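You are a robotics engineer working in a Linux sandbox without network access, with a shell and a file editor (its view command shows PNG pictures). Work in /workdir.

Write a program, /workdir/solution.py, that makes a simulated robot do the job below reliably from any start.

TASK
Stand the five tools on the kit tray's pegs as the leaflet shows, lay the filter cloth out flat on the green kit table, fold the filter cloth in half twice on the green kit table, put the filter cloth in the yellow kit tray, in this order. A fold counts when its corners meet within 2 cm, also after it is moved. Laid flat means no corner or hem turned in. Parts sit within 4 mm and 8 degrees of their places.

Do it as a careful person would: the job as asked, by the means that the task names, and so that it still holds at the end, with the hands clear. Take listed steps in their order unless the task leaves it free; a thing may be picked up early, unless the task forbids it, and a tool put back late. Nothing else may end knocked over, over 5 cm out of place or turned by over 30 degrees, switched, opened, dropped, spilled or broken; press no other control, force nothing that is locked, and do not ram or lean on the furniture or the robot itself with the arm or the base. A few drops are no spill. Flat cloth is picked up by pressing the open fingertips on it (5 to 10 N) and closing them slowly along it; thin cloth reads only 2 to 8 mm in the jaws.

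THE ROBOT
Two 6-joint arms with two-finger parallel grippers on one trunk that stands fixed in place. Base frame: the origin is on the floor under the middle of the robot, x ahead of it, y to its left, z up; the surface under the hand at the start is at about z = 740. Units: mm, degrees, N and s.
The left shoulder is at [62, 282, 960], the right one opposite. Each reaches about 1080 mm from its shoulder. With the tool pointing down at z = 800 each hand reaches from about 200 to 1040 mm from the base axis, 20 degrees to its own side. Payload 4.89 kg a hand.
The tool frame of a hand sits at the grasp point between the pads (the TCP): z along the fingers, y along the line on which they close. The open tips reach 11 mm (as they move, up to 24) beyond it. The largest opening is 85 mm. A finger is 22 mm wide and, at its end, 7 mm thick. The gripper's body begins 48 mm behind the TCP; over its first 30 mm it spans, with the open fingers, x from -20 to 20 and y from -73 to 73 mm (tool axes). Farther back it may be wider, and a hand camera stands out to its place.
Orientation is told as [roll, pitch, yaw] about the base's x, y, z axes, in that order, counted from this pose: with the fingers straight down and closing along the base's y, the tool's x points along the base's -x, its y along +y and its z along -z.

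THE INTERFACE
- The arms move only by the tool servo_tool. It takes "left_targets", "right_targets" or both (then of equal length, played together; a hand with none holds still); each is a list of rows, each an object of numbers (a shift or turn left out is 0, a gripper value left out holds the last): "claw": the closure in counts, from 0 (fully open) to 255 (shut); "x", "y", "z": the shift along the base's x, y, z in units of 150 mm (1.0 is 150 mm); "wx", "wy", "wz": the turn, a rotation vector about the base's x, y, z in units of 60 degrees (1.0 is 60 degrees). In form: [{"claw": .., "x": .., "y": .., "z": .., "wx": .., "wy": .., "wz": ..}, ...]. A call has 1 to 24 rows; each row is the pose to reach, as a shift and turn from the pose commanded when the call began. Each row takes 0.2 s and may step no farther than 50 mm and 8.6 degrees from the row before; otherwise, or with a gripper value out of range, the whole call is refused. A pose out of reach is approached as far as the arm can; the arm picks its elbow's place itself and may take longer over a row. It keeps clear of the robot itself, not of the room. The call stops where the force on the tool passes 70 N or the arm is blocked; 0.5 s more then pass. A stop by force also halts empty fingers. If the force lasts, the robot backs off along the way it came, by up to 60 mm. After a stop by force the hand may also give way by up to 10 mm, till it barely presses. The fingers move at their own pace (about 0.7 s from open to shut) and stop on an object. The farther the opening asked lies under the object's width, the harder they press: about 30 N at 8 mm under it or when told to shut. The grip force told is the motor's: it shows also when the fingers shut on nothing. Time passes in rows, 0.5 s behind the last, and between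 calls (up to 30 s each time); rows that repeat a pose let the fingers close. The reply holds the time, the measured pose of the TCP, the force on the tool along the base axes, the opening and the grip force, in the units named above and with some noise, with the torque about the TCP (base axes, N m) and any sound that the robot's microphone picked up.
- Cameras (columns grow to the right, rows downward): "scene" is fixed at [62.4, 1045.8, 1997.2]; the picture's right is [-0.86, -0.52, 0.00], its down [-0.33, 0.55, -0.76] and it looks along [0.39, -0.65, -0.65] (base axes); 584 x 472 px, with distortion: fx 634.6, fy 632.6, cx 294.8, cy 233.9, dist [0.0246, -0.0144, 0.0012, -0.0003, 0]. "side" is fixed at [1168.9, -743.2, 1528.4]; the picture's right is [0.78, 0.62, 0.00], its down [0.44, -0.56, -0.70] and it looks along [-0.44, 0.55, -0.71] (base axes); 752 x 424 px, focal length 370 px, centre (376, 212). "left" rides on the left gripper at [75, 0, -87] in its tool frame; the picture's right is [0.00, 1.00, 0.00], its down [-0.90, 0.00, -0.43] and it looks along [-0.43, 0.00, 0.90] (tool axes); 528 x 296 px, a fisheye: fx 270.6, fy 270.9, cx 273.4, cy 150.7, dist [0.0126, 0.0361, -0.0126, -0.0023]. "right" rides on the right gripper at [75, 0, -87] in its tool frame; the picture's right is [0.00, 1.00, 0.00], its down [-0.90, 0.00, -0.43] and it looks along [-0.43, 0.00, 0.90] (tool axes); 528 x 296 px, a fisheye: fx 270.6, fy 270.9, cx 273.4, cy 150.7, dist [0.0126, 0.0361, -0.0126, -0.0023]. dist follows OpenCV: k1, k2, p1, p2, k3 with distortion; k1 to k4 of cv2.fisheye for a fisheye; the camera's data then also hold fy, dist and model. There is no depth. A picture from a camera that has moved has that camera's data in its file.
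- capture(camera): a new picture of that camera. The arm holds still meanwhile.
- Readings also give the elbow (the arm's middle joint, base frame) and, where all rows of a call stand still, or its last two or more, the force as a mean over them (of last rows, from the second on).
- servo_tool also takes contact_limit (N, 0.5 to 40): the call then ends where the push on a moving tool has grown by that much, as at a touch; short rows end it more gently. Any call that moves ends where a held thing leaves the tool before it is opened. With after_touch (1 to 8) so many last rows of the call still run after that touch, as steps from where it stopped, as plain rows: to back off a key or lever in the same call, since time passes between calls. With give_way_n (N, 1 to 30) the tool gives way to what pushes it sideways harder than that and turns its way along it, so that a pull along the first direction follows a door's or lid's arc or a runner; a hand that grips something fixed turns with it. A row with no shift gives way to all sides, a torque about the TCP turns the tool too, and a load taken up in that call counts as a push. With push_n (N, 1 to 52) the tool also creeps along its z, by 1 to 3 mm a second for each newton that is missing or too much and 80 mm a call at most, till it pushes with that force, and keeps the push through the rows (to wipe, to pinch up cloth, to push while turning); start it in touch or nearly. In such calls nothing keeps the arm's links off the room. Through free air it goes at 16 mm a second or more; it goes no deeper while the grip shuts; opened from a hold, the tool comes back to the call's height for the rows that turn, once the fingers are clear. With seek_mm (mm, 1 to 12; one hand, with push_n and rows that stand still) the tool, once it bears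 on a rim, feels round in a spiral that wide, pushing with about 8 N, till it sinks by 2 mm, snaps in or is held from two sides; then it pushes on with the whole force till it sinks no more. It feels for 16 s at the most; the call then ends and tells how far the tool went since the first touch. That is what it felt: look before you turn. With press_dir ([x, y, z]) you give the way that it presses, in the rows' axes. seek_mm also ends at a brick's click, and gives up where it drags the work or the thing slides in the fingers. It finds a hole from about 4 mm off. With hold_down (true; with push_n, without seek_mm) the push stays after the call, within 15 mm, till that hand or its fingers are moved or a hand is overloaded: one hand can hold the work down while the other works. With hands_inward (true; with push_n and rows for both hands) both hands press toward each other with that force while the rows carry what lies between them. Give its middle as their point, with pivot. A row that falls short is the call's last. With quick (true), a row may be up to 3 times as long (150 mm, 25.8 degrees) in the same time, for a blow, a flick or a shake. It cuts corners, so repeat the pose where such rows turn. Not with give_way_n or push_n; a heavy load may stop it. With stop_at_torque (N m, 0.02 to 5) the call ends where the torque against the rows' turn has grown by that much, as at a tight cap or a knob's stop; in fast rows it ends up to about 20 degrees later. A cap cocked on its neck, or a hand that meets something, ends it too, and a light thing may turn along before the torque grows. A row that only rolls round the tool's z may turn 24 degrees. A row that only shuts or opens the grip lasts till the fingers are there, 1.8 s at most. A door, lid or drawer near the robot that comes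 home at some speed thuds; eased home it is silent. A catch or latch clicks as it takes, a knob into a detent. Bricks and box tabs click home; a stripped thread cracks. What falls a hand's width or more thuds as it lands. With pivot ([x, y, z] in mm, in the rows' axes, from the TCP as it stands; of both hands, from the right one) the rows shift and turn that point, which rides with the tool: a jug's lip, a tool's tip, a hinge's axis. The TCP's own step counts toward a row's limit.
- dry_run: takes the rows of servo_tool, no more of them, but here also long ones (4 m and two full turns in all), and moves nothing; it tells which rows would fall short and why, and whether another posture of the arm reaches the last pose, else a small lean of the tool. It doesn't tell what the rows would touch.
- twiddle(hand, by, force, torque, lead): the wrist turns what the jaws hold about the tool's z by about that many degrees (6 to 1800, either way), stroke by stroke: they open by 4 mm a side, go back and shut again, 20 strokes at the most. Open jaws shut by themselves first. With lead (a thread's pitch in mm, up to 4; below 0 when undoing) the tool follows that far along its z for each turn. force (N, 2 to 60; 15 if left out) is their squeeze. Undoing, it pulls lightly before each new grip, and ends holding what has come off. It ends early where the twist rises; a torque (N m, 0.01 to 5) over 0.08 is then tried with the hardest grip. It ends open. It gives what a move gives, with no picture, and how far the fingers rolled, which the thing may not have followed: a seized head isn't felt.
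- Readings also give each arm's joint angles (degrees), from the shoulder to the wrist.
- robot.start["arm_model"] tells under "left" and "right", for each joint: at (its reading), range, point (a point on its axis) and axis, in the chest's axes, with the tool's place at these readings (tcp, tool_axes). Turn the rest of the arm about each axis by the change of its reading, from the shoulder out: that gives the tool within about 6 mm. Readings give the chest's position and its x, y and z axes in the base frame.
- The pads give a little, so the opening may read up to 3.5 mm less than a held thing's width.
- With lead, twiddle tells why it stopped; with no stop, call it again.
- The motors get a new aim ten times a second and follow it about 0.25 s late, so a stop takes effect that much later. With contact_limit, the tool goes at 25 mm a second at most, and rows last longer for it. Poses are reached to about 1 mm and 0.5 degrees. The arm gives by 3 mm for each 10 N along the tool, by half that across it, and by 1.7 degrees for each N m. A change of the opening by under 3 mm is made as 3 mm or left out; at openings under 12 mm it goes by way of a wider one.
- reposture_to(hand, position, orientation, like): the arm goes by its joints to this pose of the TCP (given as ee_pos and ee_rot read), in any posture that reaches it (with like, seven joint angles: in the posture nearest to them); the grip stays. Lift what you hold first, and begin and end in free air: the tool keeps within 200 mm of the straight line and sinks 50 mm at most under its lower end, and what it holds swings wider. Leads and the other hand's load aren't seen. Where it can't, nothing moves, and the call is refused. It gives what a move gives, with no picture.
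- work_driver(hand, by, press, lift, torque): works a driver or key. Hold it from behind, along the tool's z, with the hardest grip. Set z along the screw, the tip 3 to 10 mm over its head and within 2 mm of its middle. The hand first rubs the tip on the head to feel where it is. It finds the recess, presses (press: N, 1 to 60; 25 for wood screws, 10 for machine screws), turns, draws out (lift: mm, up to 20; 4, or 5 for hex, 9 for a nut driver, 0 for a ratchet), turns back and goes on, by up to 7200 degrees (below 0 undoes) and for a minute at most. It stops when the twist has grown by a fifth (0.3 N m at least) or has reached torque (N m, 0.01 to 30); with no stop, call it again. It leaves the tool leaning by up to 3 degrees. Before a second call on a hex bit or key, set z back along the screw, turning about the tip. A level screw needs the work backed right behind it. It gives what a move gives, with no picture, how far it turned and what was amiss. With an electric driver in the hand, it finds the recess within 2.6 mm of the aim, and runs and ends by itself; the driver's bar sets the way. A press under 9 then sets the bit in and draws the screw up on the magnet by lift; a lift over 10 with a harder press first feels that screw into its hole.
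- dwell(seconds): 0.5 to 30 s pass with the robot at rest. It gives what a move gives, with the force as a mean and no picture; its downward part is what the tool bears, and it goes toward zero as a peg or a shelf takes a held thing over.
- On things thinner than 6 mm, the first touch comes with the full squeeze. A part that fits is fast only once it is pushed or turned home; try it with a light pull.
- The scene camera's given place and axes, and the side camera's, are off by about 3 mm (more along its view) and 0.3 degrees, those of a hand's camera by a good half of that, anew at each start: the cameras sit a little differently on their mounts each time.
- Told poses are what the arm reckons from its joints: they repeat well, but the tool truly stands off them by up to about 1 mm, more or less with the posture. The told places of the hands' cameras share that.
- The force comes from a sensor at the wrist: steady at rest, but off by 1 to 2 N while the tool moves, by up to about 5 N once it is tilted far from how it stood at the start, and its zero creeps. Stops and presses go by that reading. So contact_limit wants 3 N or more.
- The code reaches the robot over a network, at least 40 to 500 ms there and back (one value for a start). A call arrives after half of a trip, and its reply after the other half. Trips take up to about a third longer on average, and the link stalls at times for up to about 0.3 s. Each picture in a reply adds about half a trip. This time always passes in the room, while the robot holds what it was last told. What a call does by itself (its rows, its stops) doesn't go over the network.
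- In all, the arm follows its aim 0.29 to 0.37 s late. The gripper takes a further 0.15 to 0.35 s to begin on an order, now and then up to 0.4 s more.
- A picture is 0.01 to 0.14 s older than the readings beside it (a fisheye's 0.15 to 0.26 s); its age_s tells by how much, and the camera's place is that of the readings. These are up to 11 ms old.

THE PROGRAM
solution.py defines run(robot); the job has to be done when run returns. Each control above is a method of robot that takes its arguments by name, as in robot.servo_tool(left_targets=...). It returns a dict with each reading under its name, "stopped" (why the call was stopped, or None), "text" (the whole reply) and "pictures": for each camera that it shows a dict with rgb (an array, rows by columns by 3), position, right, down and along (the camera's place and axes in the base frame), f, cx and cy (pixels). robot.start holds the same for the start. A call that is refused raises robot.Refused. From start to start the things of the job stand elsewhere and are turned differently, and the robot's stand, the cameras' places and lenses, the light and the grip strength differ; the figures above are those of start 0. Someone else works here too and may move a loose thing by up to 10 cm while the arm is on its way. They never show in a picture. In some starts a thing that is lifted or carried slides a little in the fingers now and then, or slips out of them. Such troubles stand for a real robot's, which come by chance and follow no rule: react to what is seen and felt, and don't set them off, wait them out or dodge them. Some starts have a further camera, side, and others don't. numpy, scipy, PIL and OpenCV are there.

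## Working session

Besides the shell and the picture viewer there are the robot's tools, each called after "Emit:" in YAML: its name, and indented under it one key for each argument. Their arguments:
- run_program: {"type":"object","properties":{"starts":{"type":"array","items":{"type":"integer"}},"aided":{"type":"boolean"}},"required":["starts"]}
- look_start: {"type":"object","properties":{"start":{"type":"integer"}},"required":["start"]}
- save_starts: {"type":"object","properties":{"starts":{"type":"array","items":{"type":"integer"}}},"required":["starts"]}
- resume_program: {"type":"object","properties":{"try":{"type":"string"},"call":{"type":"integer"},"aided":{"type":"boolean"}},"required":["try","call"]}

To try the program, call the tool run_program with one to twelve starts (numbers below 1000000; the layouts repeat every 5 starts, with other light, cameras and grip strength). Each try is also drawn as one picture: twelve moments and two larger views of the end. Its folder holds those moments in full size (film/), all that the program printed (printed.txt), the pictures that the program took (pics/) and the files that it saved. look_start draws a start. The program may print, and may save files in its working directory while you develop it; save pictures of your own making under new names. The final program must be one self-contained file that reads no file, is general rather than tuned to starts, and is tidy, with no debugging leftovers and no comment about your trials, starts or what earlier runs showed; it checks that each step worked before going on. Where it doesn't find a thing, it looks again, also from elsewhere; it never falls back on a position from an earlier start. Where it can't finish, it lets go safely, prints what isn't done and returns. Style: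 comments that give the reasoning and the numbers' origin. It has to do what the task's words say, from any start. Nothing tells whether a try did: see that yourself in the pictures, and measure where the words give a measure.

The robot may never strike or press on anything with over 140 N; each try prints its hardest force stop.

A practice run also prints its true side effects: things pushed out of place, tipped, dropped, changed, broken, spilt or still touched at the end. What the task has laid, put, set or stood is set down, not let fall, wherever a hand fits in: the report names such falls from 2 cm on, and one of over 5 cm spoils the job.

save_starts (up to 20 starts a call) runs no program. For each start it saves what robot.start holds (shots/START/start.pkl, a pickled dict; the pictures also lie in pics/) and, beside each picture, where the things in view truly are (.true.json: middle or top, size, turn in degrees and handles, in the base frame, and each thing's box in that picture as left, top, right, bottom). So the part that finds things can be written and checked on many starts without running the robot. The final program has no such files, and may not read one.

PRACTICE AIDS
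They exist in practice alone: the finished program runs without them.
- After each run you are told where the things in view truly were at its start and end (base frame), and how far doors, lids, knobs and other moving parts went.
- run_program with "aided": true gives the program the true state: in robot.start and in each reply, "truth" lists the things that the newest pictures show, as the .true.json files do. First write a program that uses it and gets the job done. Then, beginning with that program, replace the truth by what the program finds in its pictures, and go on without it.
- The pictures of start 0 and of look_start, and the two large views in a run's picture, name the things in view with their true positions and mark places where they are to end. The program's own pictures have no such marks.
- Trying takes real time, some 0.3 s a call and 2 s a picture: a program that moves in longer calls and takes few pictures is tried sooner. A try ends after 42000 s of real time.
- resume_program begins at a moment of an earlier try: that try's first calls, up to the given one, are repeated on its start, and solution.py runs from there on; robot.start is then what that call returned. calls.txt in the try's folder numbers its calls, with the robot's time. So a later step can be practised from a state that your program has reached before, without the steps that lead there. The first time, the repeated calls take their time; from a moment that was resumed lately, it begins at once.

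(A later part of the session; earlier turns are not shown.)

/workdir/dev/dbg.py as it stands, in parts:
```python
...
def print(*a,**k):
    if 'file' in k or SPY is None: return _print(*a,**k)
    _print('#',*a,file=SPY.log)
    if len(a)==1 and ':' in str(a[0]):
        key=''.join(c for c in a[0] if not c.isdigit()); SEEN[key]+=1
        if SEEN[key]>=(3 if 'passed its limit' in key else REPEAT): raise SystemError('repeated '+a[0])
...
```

View /workdir/tmp/a.png

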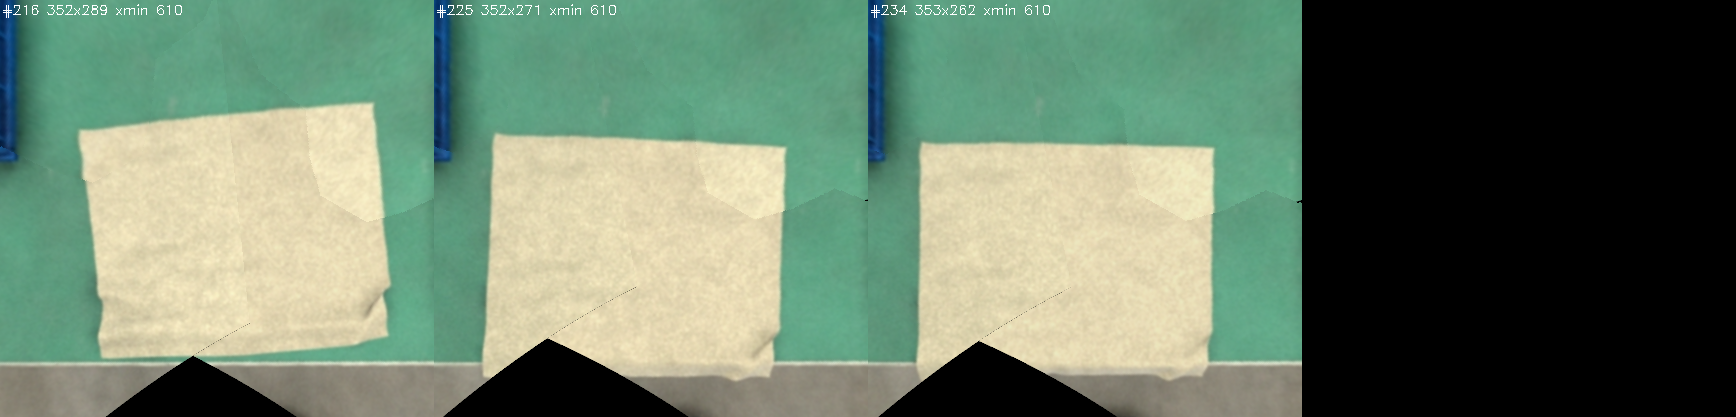

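Emit:
run_program:
  starts: [43]

```text
start 43: the program ran to its end; ended at 721 s after 306 calls; force stops 0; side effects: none; picture: runs/105_start43/film.png
truly, at the start (base frame, mm): crevice tool middle [823.0, 356.0, 807.0], turned -56.0 degrees; blower cone middle [661.0, 290.0, 792.0], turned -73.0 degrees; dusting brush middle [762.0, 231.0, 778.0], turned -73.0 degrees; stepped adaptor middle [751.0, 127.0, 781.0], turned -116.0 degrees; upholstery tool middle [701.0, 38.0, 777.0], turned -79.0 degrees; filter cloth middle [937.0, 258.0, 779.0], its own corners [[881.0, 214.0, 749.0], [935.0, 151.0, 763.0], [999.0, 293.0, 800.0], [906.0, 338.0, 741.0]], 19% lying open; green kit table top [965.0, -100.0, 740.0], turned -90.0 degrees; yellow kit tray top [762.0, -425.0, 744.0], turned -90.0 degrees; cloth bin middle [932.0, 172.0, 762.0], turned -89.0 degrees
truly, at the end (base frame, mm): crevice tool middle [918.0, -325.0, 811.0], turned -90.0 degrees; blower cone middle [918.0, -369.0, 796.0], turned -49.0 degrees; dusting brush middle [919.0, -423.0, 782.0], turned 20.0 degrees; stepped adaptor middle [918.0, -477.0, 785.0], turned -37.0 degrees; upholstery tool middle [918.0, -523.0, 781.0], turned -90.0 degrees; filter cloth middle [751.0, -428.0, 748.0], its own corners [[670.0, -355.0, 746.0], [672.0, -354.0, 747.0], [676.0, -344.0, 748.0], [682.0, -350.0, 766.0]], 26% lying open; green kit table top [965.0, -100.0, 740.0], turned -90.0 degrees; yellow kit tray top [763.0, -425.0, 744.0], turned -90.0 degrees; kit tray middle [805.0, -425.0, 755.0], turned -90.0 degrees
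stepped adaptor: the stepped adaptor has left the right hand
```

View /workdir/runs/105_start43/film.png

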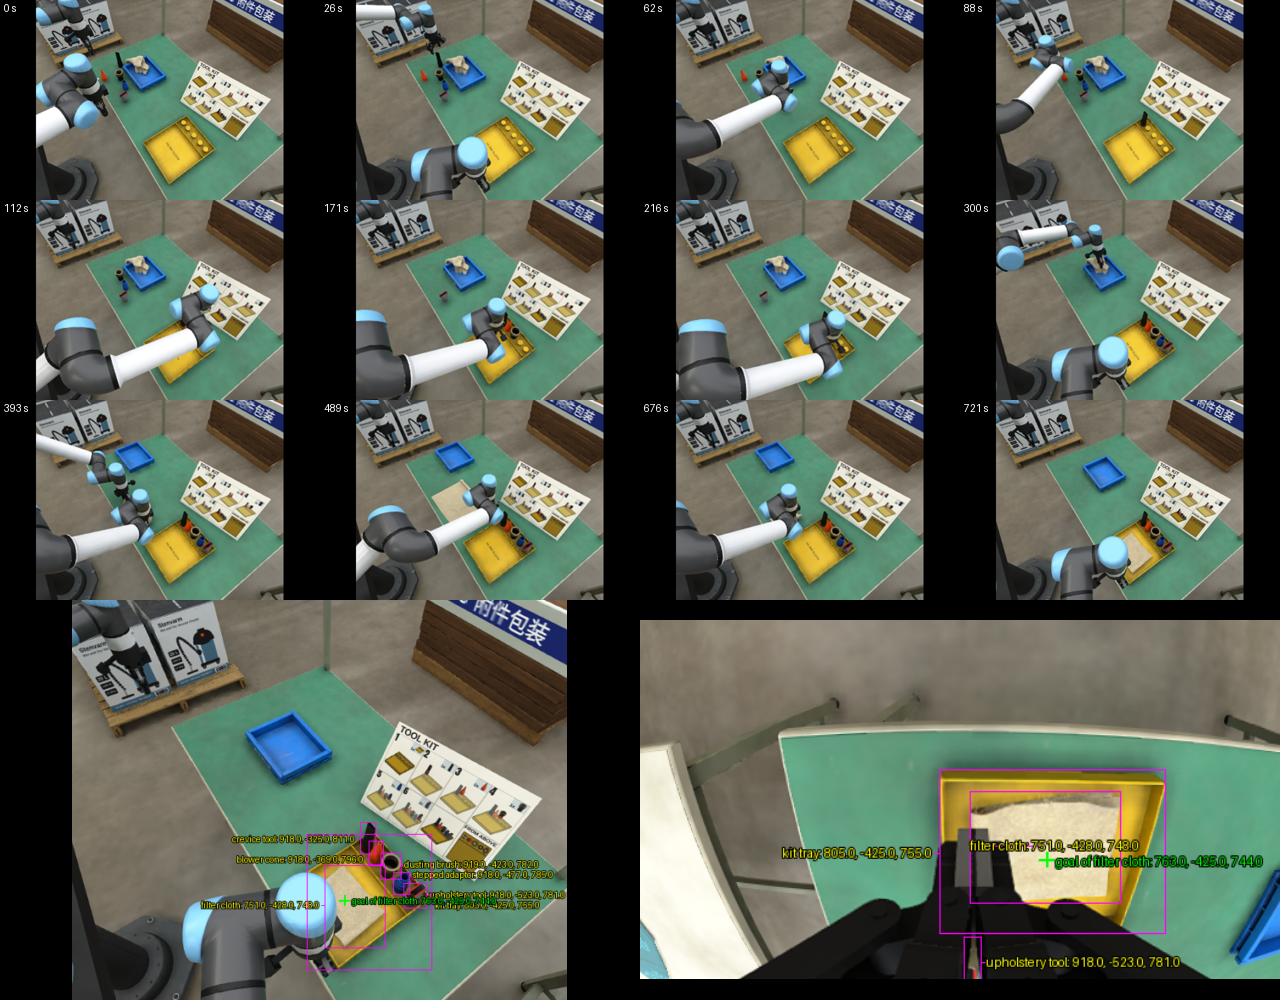

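```bash
cd /workdir; python3 -c "
import numpy as np,itertools
c=np.array([[670.0, -355.0, 746.0], [672.0, -354.0, 747.0], [676.0, -344.0, 748.0], [682.0, -350.0, 766.0]])
for i,j in itertools.combinations(range(4),2): print(i,j,round(np.linalg.norm(c[i]-c[j]),1),round(np.linalg.norm((c[i]-c[j])[:2]),1))
"; ls runs/105_start43/pics/*.png | sort -V | tail -24; wc -l src/*.py
```

```text
0 1 2.4 2.2
0 2 12.7 12.5
0 3 23.9 13.0
1 2 10.8 10.8
1 3 21.8 10.8
2 3 19.9 8.5
runs/105_start43/pics/258_right.png
runs/105_start43/pics/261_right.png
runs/105_start43/pics/267_right.png
runs/105_start43/pics/269_right.png
runs/105_start43/pics/276_right.png
runs/105_start43/pics/278_right.png
runs/105_start43/pics/284_left.png
runs/105_start43/pics/285_right.png
runs/105_start43/pics/292_right.png
runs/105_start43/pics/294_right.png
runs/105_start43/pics/301_right.png
runs/105_start43/pics/303_right.png
runs/105_start43/pics/309_left.png
runs/105_start43/pics/310_right.png
runs/105_start43/pics/317_right.png
runs/105_start43/pics/319_right.png
runs/105_start43/pics/333_right.png
runs/105_start43/pics/335_right.png
runs/105_start43/pics/337_right.png
runs/105_start43/pics/339_right.png
runs/105_start43/pics/341_left.png
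runs/105_start43/pics/343_left.png
runs/105_start43/pics/352_left.png
runs/105_start43/pics/354_left.png
   298 src/10_base.py
   228 src/20_vision.py
   416 src/30_world.py
   405 src/40_tools.py
   135 src/45_outline.py
   309 src/50_cloth.py
   532 src/55_clothwork.py
    38 src/60_run.py
  2361 total
```

```bash
cd /workdir; cat dev/raw.py; cd dev; python3 raw.py 105 43 309 340
```

```text
from util import *
# raw.py run start lo hi [cols width]: pictures by call number
a=sys.argv[1:]+[None]*3; d=rdir(int(a[0]),a[1]); lo,hi=int(a[2]),int(a[3]); cols,w=int(a[4] or 3),int(a[5] or 440)
ims=[]
for f in sorted(glob.glob(d+'/pics/*.png'),key=lambda f:int(os.path.basename(f).split('_')[0])):
    n=int(os.path.basename(f).split('_')[0])
    if lo<=n<=hi:
        i=cv2.imread(f); s=w/i.shape[1]; i=cv2.resize(i,None,fx=s,fy=s,interpolation=cv2.INTER_AREA if s<1 else cv2.INTER_CUBIC)
        cv2.putText(i,os.path.basename(f)[:-4]+' '+str(np.round(json.load(open(f[:-4]+'.json'))['position']).astype(int).tolist()),(2,12),0,0.45,(255,0,255),1); ims.append(i)
cv2.imwrite('/workdir/tmp/a.png',mont(ims,cols))
```

View /workdir/tmp/a.png

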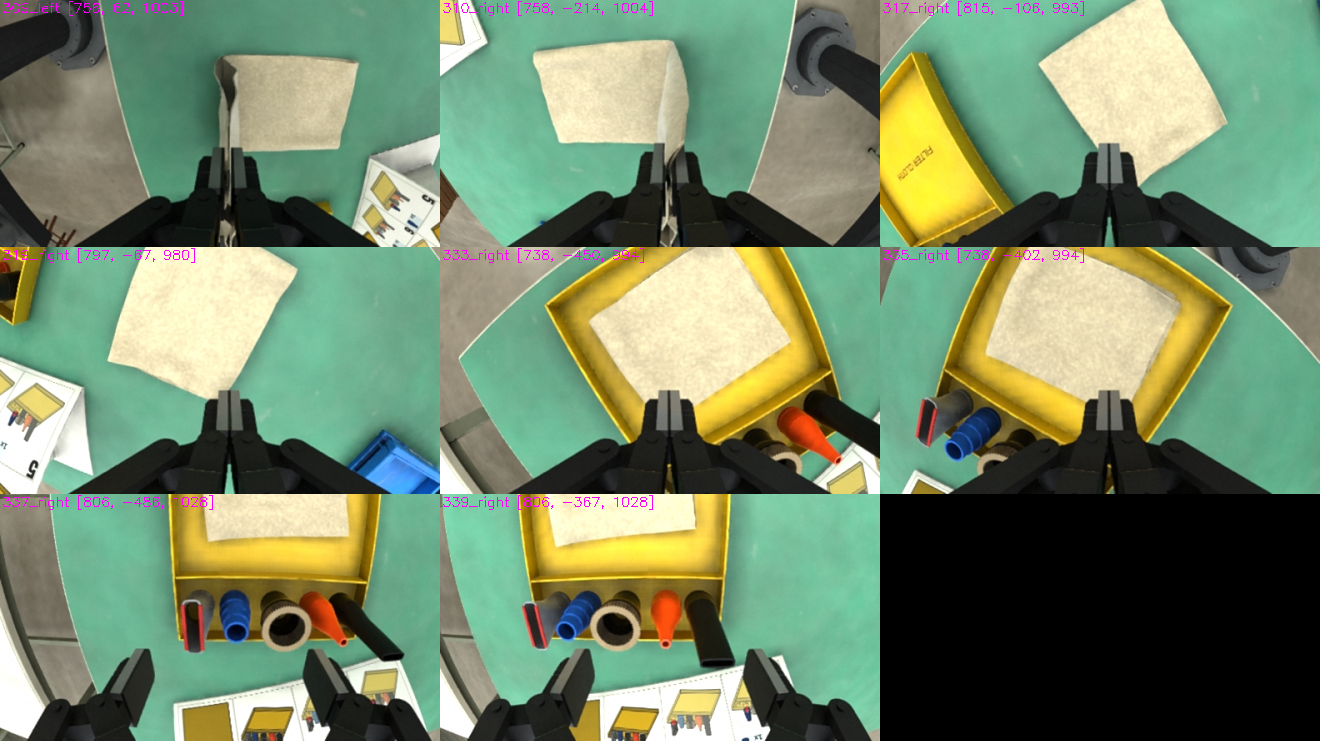

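```bash
cd /workdir; sed -n '250,532p' src/55_clothwork.py; cat src/60_run.py
```

```text
        A hem only falls open when the opposite side is held, so each side gets its turn.
        """
        holds = []
        for first, last, flaw in outline.sides():
            length = dist(first.point, last.point)
            side = LONG if length > SHORT + 8 else SHORT
            miss = abs(side - length)
            holds.append((15 * min(miss, 40) + 3 * miss + 0.3 * flaw, (first, -1), (last, 1), side if miss < 16 else None))
        for first, last in itertools.permutations(outline.tips, 2):
            length = dist(corner_grip(first, 0)[0], corner_grip(last, 0)[0])
            if length > NARROWEST and left_of(last.point - first.point) @ (outline.middle - first.point) > -25:
                holds.append((1900 - 2 * length, (first, 0), (last, 0), None))
        plans = []
        for (cost, first, last, side), way in itertools.product(holds, (0, 180)):
            out = bearing(last[0].point - first[0].point) - 90
            apart = np.abs(wrap(out - np.array(self.tried)))
            cost += 3 * np.sum(180 - apart[-1:]) + 500 * np.sum(apart[:-1] < 45)
            if abs(wrap(way - out)) < 105:
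                corners = dict(zip(HANDS if way else HANDS[::-1], (first, last)))
                plans.append((cost + first[0].flaw + last[0].flaw + 0.5 * way, corners, out, way, side))
        plans.sort(key=lambda plan: plan[0])
        print("plans", *[(int(p[0]), *[p[1][h][0].point.astype(int).tolist() for h in HANDS], p[1]["left"][1], *p[3:]) for p in plans[:4]])  # DBG
        for _, corners, out, way, side in plans:
            turn = wrap(way - out)
            if self.plan_corners(corners, turn)[0] < 200:
                self.tried.append(out)
                self.take_corners(corners, turn)
                self.lay_open(way, side)
                self.tried = [out + turn for out in self.tried]
                return True
        return False

    def smooth(self, outline):
        """Wipe out corners and hems that are turned in by too little to fall open; gives whether there were any.

        A wipe over what is turned under only drags the cloth along, by some 30 mm.  So a place gets a second
        wipe only if the first has changed it and left the cloth where it lay, and no third.
        """
        count = len(self.wiped)
        for point, way, depth, corner in outline.notches():
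            at = point - outline.middle
            in_vain = [abs(was - depth) < 3 or dist(middle, outline.middle) > 18 or i >= count
                       for i, (other, was, middle) in enumerate(self.wiped) if dist(at, other) < 50]
            on_table = 0 < point[0] - self.bench.front < BACK
            if in_vain not in ([], [False]) or depth > 45 or not on_table or len(self.wiped) > min(count + 1, 7):
                continue
            # The flap's tip lies twice as far in as its crease.
            ear = corner and depth < 29
            length = SPAN if ear else min(2 * depth + 16, 80.0)
            spot = point - (WIPED + length) * heading(way)
            _, rots = min((self.hands.plan_grips({hand: (spot, way)}, length) for hand in HANDS), key=lambda plan: plan[0])
            print("wipe", point, int(way), int(depth), _)  # DBG
            if not rots:
                continue
            self.wiped.append((at, depth, outline.middle))
            (hand, rot), = rots.items()
            self.hands.wipe(hand, spot, way, rot, length)
            if ear:
                # A corner keeps its crease and springs up again, unless a pinch bends it the other way.
                self.hands.pinch({hand: spot}, rots, {hand: way}, down=True)
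                self.hands.unpinch(SPAN + 8)
            else:
                self.hands.rise([hand])
        return len(self.wiped) > count

    def draw_in(self, outline):
        """Slide cloth that hangs over the table's edge onto the table, by its far corners; gives whether it did."""
        front, cells = self.bench.front, outline.cells
        cut, inner = cells[cells[:, 0] < front + 10, 1], cells[outline.depths > min(25, 0.8 * outline.depths.max())]
        if len(cut) < 8 or self.drawn_in == 2:
            return False
        # How far it hangs over follows from its far side and its full depth; a tip does so by half its width at most.
        depth = LONG if self.drawn_in or np.ptp(cells[:, 1]) < (LONG + SHORT) / 2 else SHORT
        by = np.array([MARGIN + np.clip(front + depth - cells[:, 0].max(), 0, min(np.ptp(cut) / 2, 62)), 0.0])
        # Fingers on cloth that lies against the tray or the bin would take that along.
        inner = inner[np.minimum(self.bench.room(inner), self.bench.room(inner + by)) > 40]
        if not len(inner):
            return False
        spots = {hand: inner[np.argmax(inner @ (1, SIDE[hand]))] for hand in HANDS}
        if spots["left"][1] - spots["right"][1] < NARROWEST - 20:
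            spots = {"right": inner[np.argmax(inner[:, 0] - np.abs(inner[:, 1] - cut.mean()))]}
        # Nearly open cloth is also turned square to the edge, about its farthest point.
        pivot, yaw = cells[cells[:, 0].argmax()], outline.square()[0][2]
        turn = -yaw if outline.share > 0.75 and abs(yaw) < 20 else 0.0
        print("draw in", by, turn, spots)  # DBG
        self.hands.slide(spots, np.r_[pivot, 0], np.r_[pivot + by, turn], {hand: facing(-90) for hand in spots})
        self.near, self.drawn_in = self.near + by, self.drawn_in + 1
        return True

    def open_further(self, outline):
        if outline.share > 0.87 and (self.smooth(outline) or self.turned < 2 and self.turn_over(outline)):
            return
        self.turned = 0
        if outline.share > max(self.shares, default=0.0) + 0.04:
            self.tried = self.tried[-1:]
        self.shares.append(outline.share)
        # Folds that four layings have not undone are shaken up by a fresh start.
        stuck = len(self.shares) > 4 and max(self.shares[-4:]) < min(max(self.shares[:-4]) + 0.02, 0.87)
        if stuck or not self.relay(outline):
            self.shares = []
            self.take_heap()

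    # ---- folding and stowing ----

    def take_side(self, outline, ends=None):
        """Slide the side that is to be folded over out over the table's edge, and take it there by its faces.

        That is the near side of the open cloth, or the left end of the folded one, whose fold then lies to the right.
        `ends` tell how far that side reaches to the left and right, if it isn't whole.
        Gives the cloth's place, depth and width.
        """
        hands, front = self.hands, self.bench.front
        place, (depth, width) = outline.square()
        if self.folds == 1 and depth < width:
            place[2], depth, width = place[2] - 90, width, depth
        depth = min(LONG, SHORT, key=lambda side: abs(side - depth))
        # The right hand's camera has to pass the tools on their pegs.
        self.near = np.array([front - OVERHANGS[0] + depth / 2, self.tray_side() + 145 + width / 2])
        self.drawn_in, ends = 0, dict(zip(HANDS, ends or (width / 2, -width / 2)))
        # One layer wrinkles unless it is pulled by its near corners.  Two are stiff enough to be turned on the spot,
        # by hands on a diagonal, since one straight behind the other would touch its wrist.
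        spots = {hand: (-SIDE[hand] * depth / 4 if self.folds else 40 - depth / 2, ends[hand] - SIDE[hand] * 25)
                 for hand in HANDS}
        for leeway in (5, 7, 9):
            rots = {hand: yawed(place[2]) * (facing(45 - 45 * SIDE[hand]) if self.folds else APART[hand]) for hand in HANDS}
            # The cloth stays about 2 mm behind the fingers.
            goal = np.r_[self.near - (2, 0), 0]
            hands.slide({hand: from_frame(place, spots[hand]) for hand in HANDS}, place, goal, rots, 30.0 * self.folds)
            place, (shown, _) = self.overview(follow=0).square()
            place[:2] = from_frame(place, ((shown - depth) / 2, 0))
            print("slid", place - np.r_[self.near, 0], shown, _)  # DBG
            if abs(place[0] - self.near[0]) + abs(place[2]) * np.radians(width / 2) < leeway:
                break
        else:
            raise Trouble("the cloth does not slide to the table's edge")
        insets = {"left": EDGE_INSET, "right": FOLD_INSET if self.folds else EDGE_INSET}
        ys = {hand: from_frame(place, (-depth / 2, ends[hand] - SIDE[hand] * insets[hand]))[1] for hand in HANDS}
        hands.take_edge({hand: np.array([front - EDGE_GAP, y]) for hand, y in ys.items()}, APART, LAYERS[self.folds])
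        return place, depth, width

    def over(self, spot, height, lean=0.0):
        """A station of the hands that hold a side by its faces."""
        rots = {hand: facing(0, lean) * rot for hand, rot in APART.items()}
        return self.hands.station(np.asarray(spot), height, rots=rots)

    def turn_over(self, outline):
        """What is turned under can't be wiped out, so the near side is lifted and laid out beyond the far one.

        Gives whether that side is straight enough to be taken.
        """
        hands, front = self.hands, self.bench.front
        place, (depth, _) = outline.square()
        ends = outline.hem(place, depth)
        if abs(place[2]) > 25 or np.ptp(ends) < NARROWEST:
            return False
        self.turned += 1
        place, depth, _ = self.take_side(outline, ends)
        self.near, self.wiped = np.array([front + MARGIN + depth / 2, place[1]]), []
        steps = ((-5, 25, 50), (30, 0.6 * depth, 20), (-35, depth + 10, 0), (-40, 80, 0),
                 (MARGIN + depth - 19, 24, 0), (MARGIN + depth - 16, 12, 0))
        hands.lead(*(self.over((front + ahead, place[1]), height, lean) for ahead, height, lean in steps))
        hands.sweep_off(0)
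        return True

    def far_corner(self, hand, guess, way):
        """The corner on which a hand is to lay the one that it holds."""
        outline = Outline(self.bench, [self.rig.picture(hand)], guess, 3 * self.folds - 2)
        tip = outline.corner(outline.corner(guess, way, (8, 8, 0)).point, way)
        print(hand, "far", guess, tip.point, int(tip.way), int(tip.flaw))  # DBG
        return tip.point if tip.flaw < 4 * FANNED and dist(tip.point, guess) < 40 else guess

    def fold(self, outline):
        """One end is laid over on the other.  No corner hangs free meanwhile, and no pinch crumples the layers apart."""
        hands = self.hands
        place, depth, width = self.take_side(outline)
        ahead = heading(place[2])
        half = (place[:2] - hands.middle()) @ ahead
        asides = {hand: (point[:2] - place[:2]) @ left_of(ahead) for hand, (point, _) in hands.held.items()}
        self.folds, self.near = self.folds + 1, from_frame(place, (depth / 4, 0))
        # The crease forms under the top of the arc.
        hands.lead(*(self.over(from_frame(place, (by, sum(asides.values()) / 2)), height, lean) for by, height, lean in (
            (4 - half, 25, 50), (-0.55 * half, 0.7 * half, 20), (0, half, 0))), speed=120)
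        ends = {}
        for hand, (point, _) in hands.held.items():
            inset = (SIDE[hand] * width / 2 - asides[hand]) * left_of(ahead)
            guess = point[:2] + inset + (depth / 2 - EDGE_RETREAT) * ahead
            corner = self.far_corner(hand, guess, place[2] + 45 * SIDE[hand])
            # As far as that has come nearer, more is in the jaws.
            in_jaws = depth - half - (corner - point[:2]) @ ahead
            ends[hand] = corner - inset - (np.clip(in_jaws, 8, 36) + UNROLLS[self.folds - 1]) * ahead
            print("in jaws", in_jaws, ends[hand])  # DBG
        top, end, across = hands.middle(), np.mean([*ends.values()], axis=0), bearing(ends["left"] - ends["right"])
        hands.lead(*(hands.station(top + share * (end - top), height, across) for share, height in (
            (0.62, 0.6 * half), (0.98, 24), (1, 12))), speed=120)
        hands.sweep_off(place[2])

    def stow(self, outline):
        """The fold is slid out over the table's edge and taken by its faces, so that no layer can shift.

        Hung up, the layers would flare apart.  So the cloth is drawn over the table and the tray's left wall like a trailer.
        """
        bench, hands, tray = self.bench, self.hands, self.bench.tray.place
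        self.drawn_in, (place, (depth, _)) = 0, outline.square()
        grip, trailing = np.array([bench.front - EDGE_GAP, self.tray_side() + 300]), depth - OVERHANGS[1] + EDGE_GAP
        goal = np.r_[grip + (trailing - depth / 2, 0), 0]
        hands.slide({"right": place[:2]}, place, goal, {"right": facing(place[2])}, 70.0)
        hands.take_edge({"right": grip}, {"right": facing(-90)}, LAYERS[2])
        # Pulled sideways at one edge, a sheet turns about the point two thirds of the way across it.
        arm = 2 / 3 * depth
        pivot = grip + (arm - EDGE_RETREAT, 0)
        stations = [hands.station(pivot - arm * heading(turn), 20, rots={"right": facing(turn - 90)})
                    for turn in np.linspace(0, 90 + tray[2], 5)]
        wall = bench.tray.half[1]
        # The bend under the fingers takes up some 10 mm.
        steps = [(wall + 90, 25), (wall + 20, 66), (wall - 20, 66), (wall - 100, 42), (depth / 2 - trailing + 10, 20)]
        stations += [hands.station(from_frame(tray, (COMPARTMENT[0], aside)), height, rots={"right": facing(tray[2])})
                     for aside, height in steps]
        self.near = from_frame(tray, COMPARTMENT)
        hands.lead(*stations, speed=150)
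        hands.sweep_off(tray[2] - 90)

    def start_over(self, outline):
        """Held by two corners, a fold would stay in; hung from one point, it falls apart."""
        print("filter cloth: the fold has come out askew")
        self.folds, self.near, self.shares = 0, outline.middle, []
        self.take_heap()

    # ---- the whole step ----

    def recover(self):
        """Hands on the table let go; of hands in the air, one keeps the cloth, to lay it out anew."""
        rig, hands = self.rig, self.hands
        hands.held = {hand: (rig.tips(hand), rig.rot(hand)) for hand in hands.held}
        if any(point[2] > TABLE_Z + 18 for point, _ in hands.held.values()):
            keeper = next(filter(hands.holds, hands.held), None)
            for hand in set(hands.held) - {keeper}:
                hands.release(hand)
            if keeper and self.in_bin:
                over_bin = reaching(keeper, above(self.near, 90), facing(outward(keeper, self.near)))
                rig.move(keeper, *over_bin, contact_limit=TUG)
                hands.release(keeper)
        elif hands.held:
            hands.unpinch()
        if not hands.held:
            self.search()

    def advance(self):
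        """Look at the cloth and take it one step on; gives whether it is seen folded in the tray."""
        if self.in_bin:
            self.empty_bin()
        if self.hands.held:
            self.lay_in_line()
        if self.cramped:
            self.make_room()
        outline = self.overview()
        if self.bench.over_bin(outline.middle):
            self.in_bin = True
        elif self.folds_seen(outline):
            if self.folds == 2 and self.bench.floor(outline.middle):
                return True
            (self.fold if self.folds < 2 else self.stow)(outline)
        elif not self.draw_in(outline):
            (self.start_over if self.folds else self.open_further)(outline)
        return False

    def finish(self):
        """Lay the cloth flat, fold it twice and stow it; gives whether that worked."""
        troubled, in_vain = False, 0
        for _ in range(100):
            try:
                if troubled:
                    self.recover()
                troubled = False
                if self.advance():
                    return True
                in_vain = 0
            except Trouble as trouble:
                print(f"filter cloth: {trouble}")
                troubled = True
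                in_vain += isinstance(trouble, Beyond)
                if in_vain == 4:
                    break
        return False

# --------------------------------------------------------------------------
# The job.
# --------------------------------------------------------------------------
def free_hands(rig):
    """Lower what a hand may still hold, and let go."""
    for hand in HANDS:
        if rig.squeeze(hand) > 1.5 and rig.gap(hand) > ONE_LAYER:
            rig.move(hand, above(rig.pos(hand), 30), speed=25, contact_limit=TOUCH)
            rig.jaws({hand: min(rig.gap(hand) + 30, MAX_GAP)})


def run(robot):
    bench = Bench(Rig(robot))
    tool_work, cloth_work = ToolWork(bench), ClothWork(bench)
    off_their_pegs, stowed, tidy = bench.tools, False, False
    try:
        try:
            bench.survey()
        except Trouble:
            bench.survey(len(LOOKOUTS))
        off_their_pegs = tool_work.stand_all()
        stowed = cloth_work.finish()
        off_their_pegs = tool_work.misplaced()
    except Trouble as trouble:
        print(f"giving up: {trouble}")
    try:
        free_hands(bench.rig)
        tidy = cloth_work.put_bin_back()
        bench.travel(PARKED)
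    except Trouble as trouble:
        print(f"the hands are not clear: {trouble}")
    for tool in off_their_pegs:
        print(f"not done: the {tool.name} is not seen on its peg")
    if not stowed:
        print("not done: the filter cloth is not seen folded in the tray")
    if not tidy:
        print("not done: the cloth bin is not seen back in its place")
```

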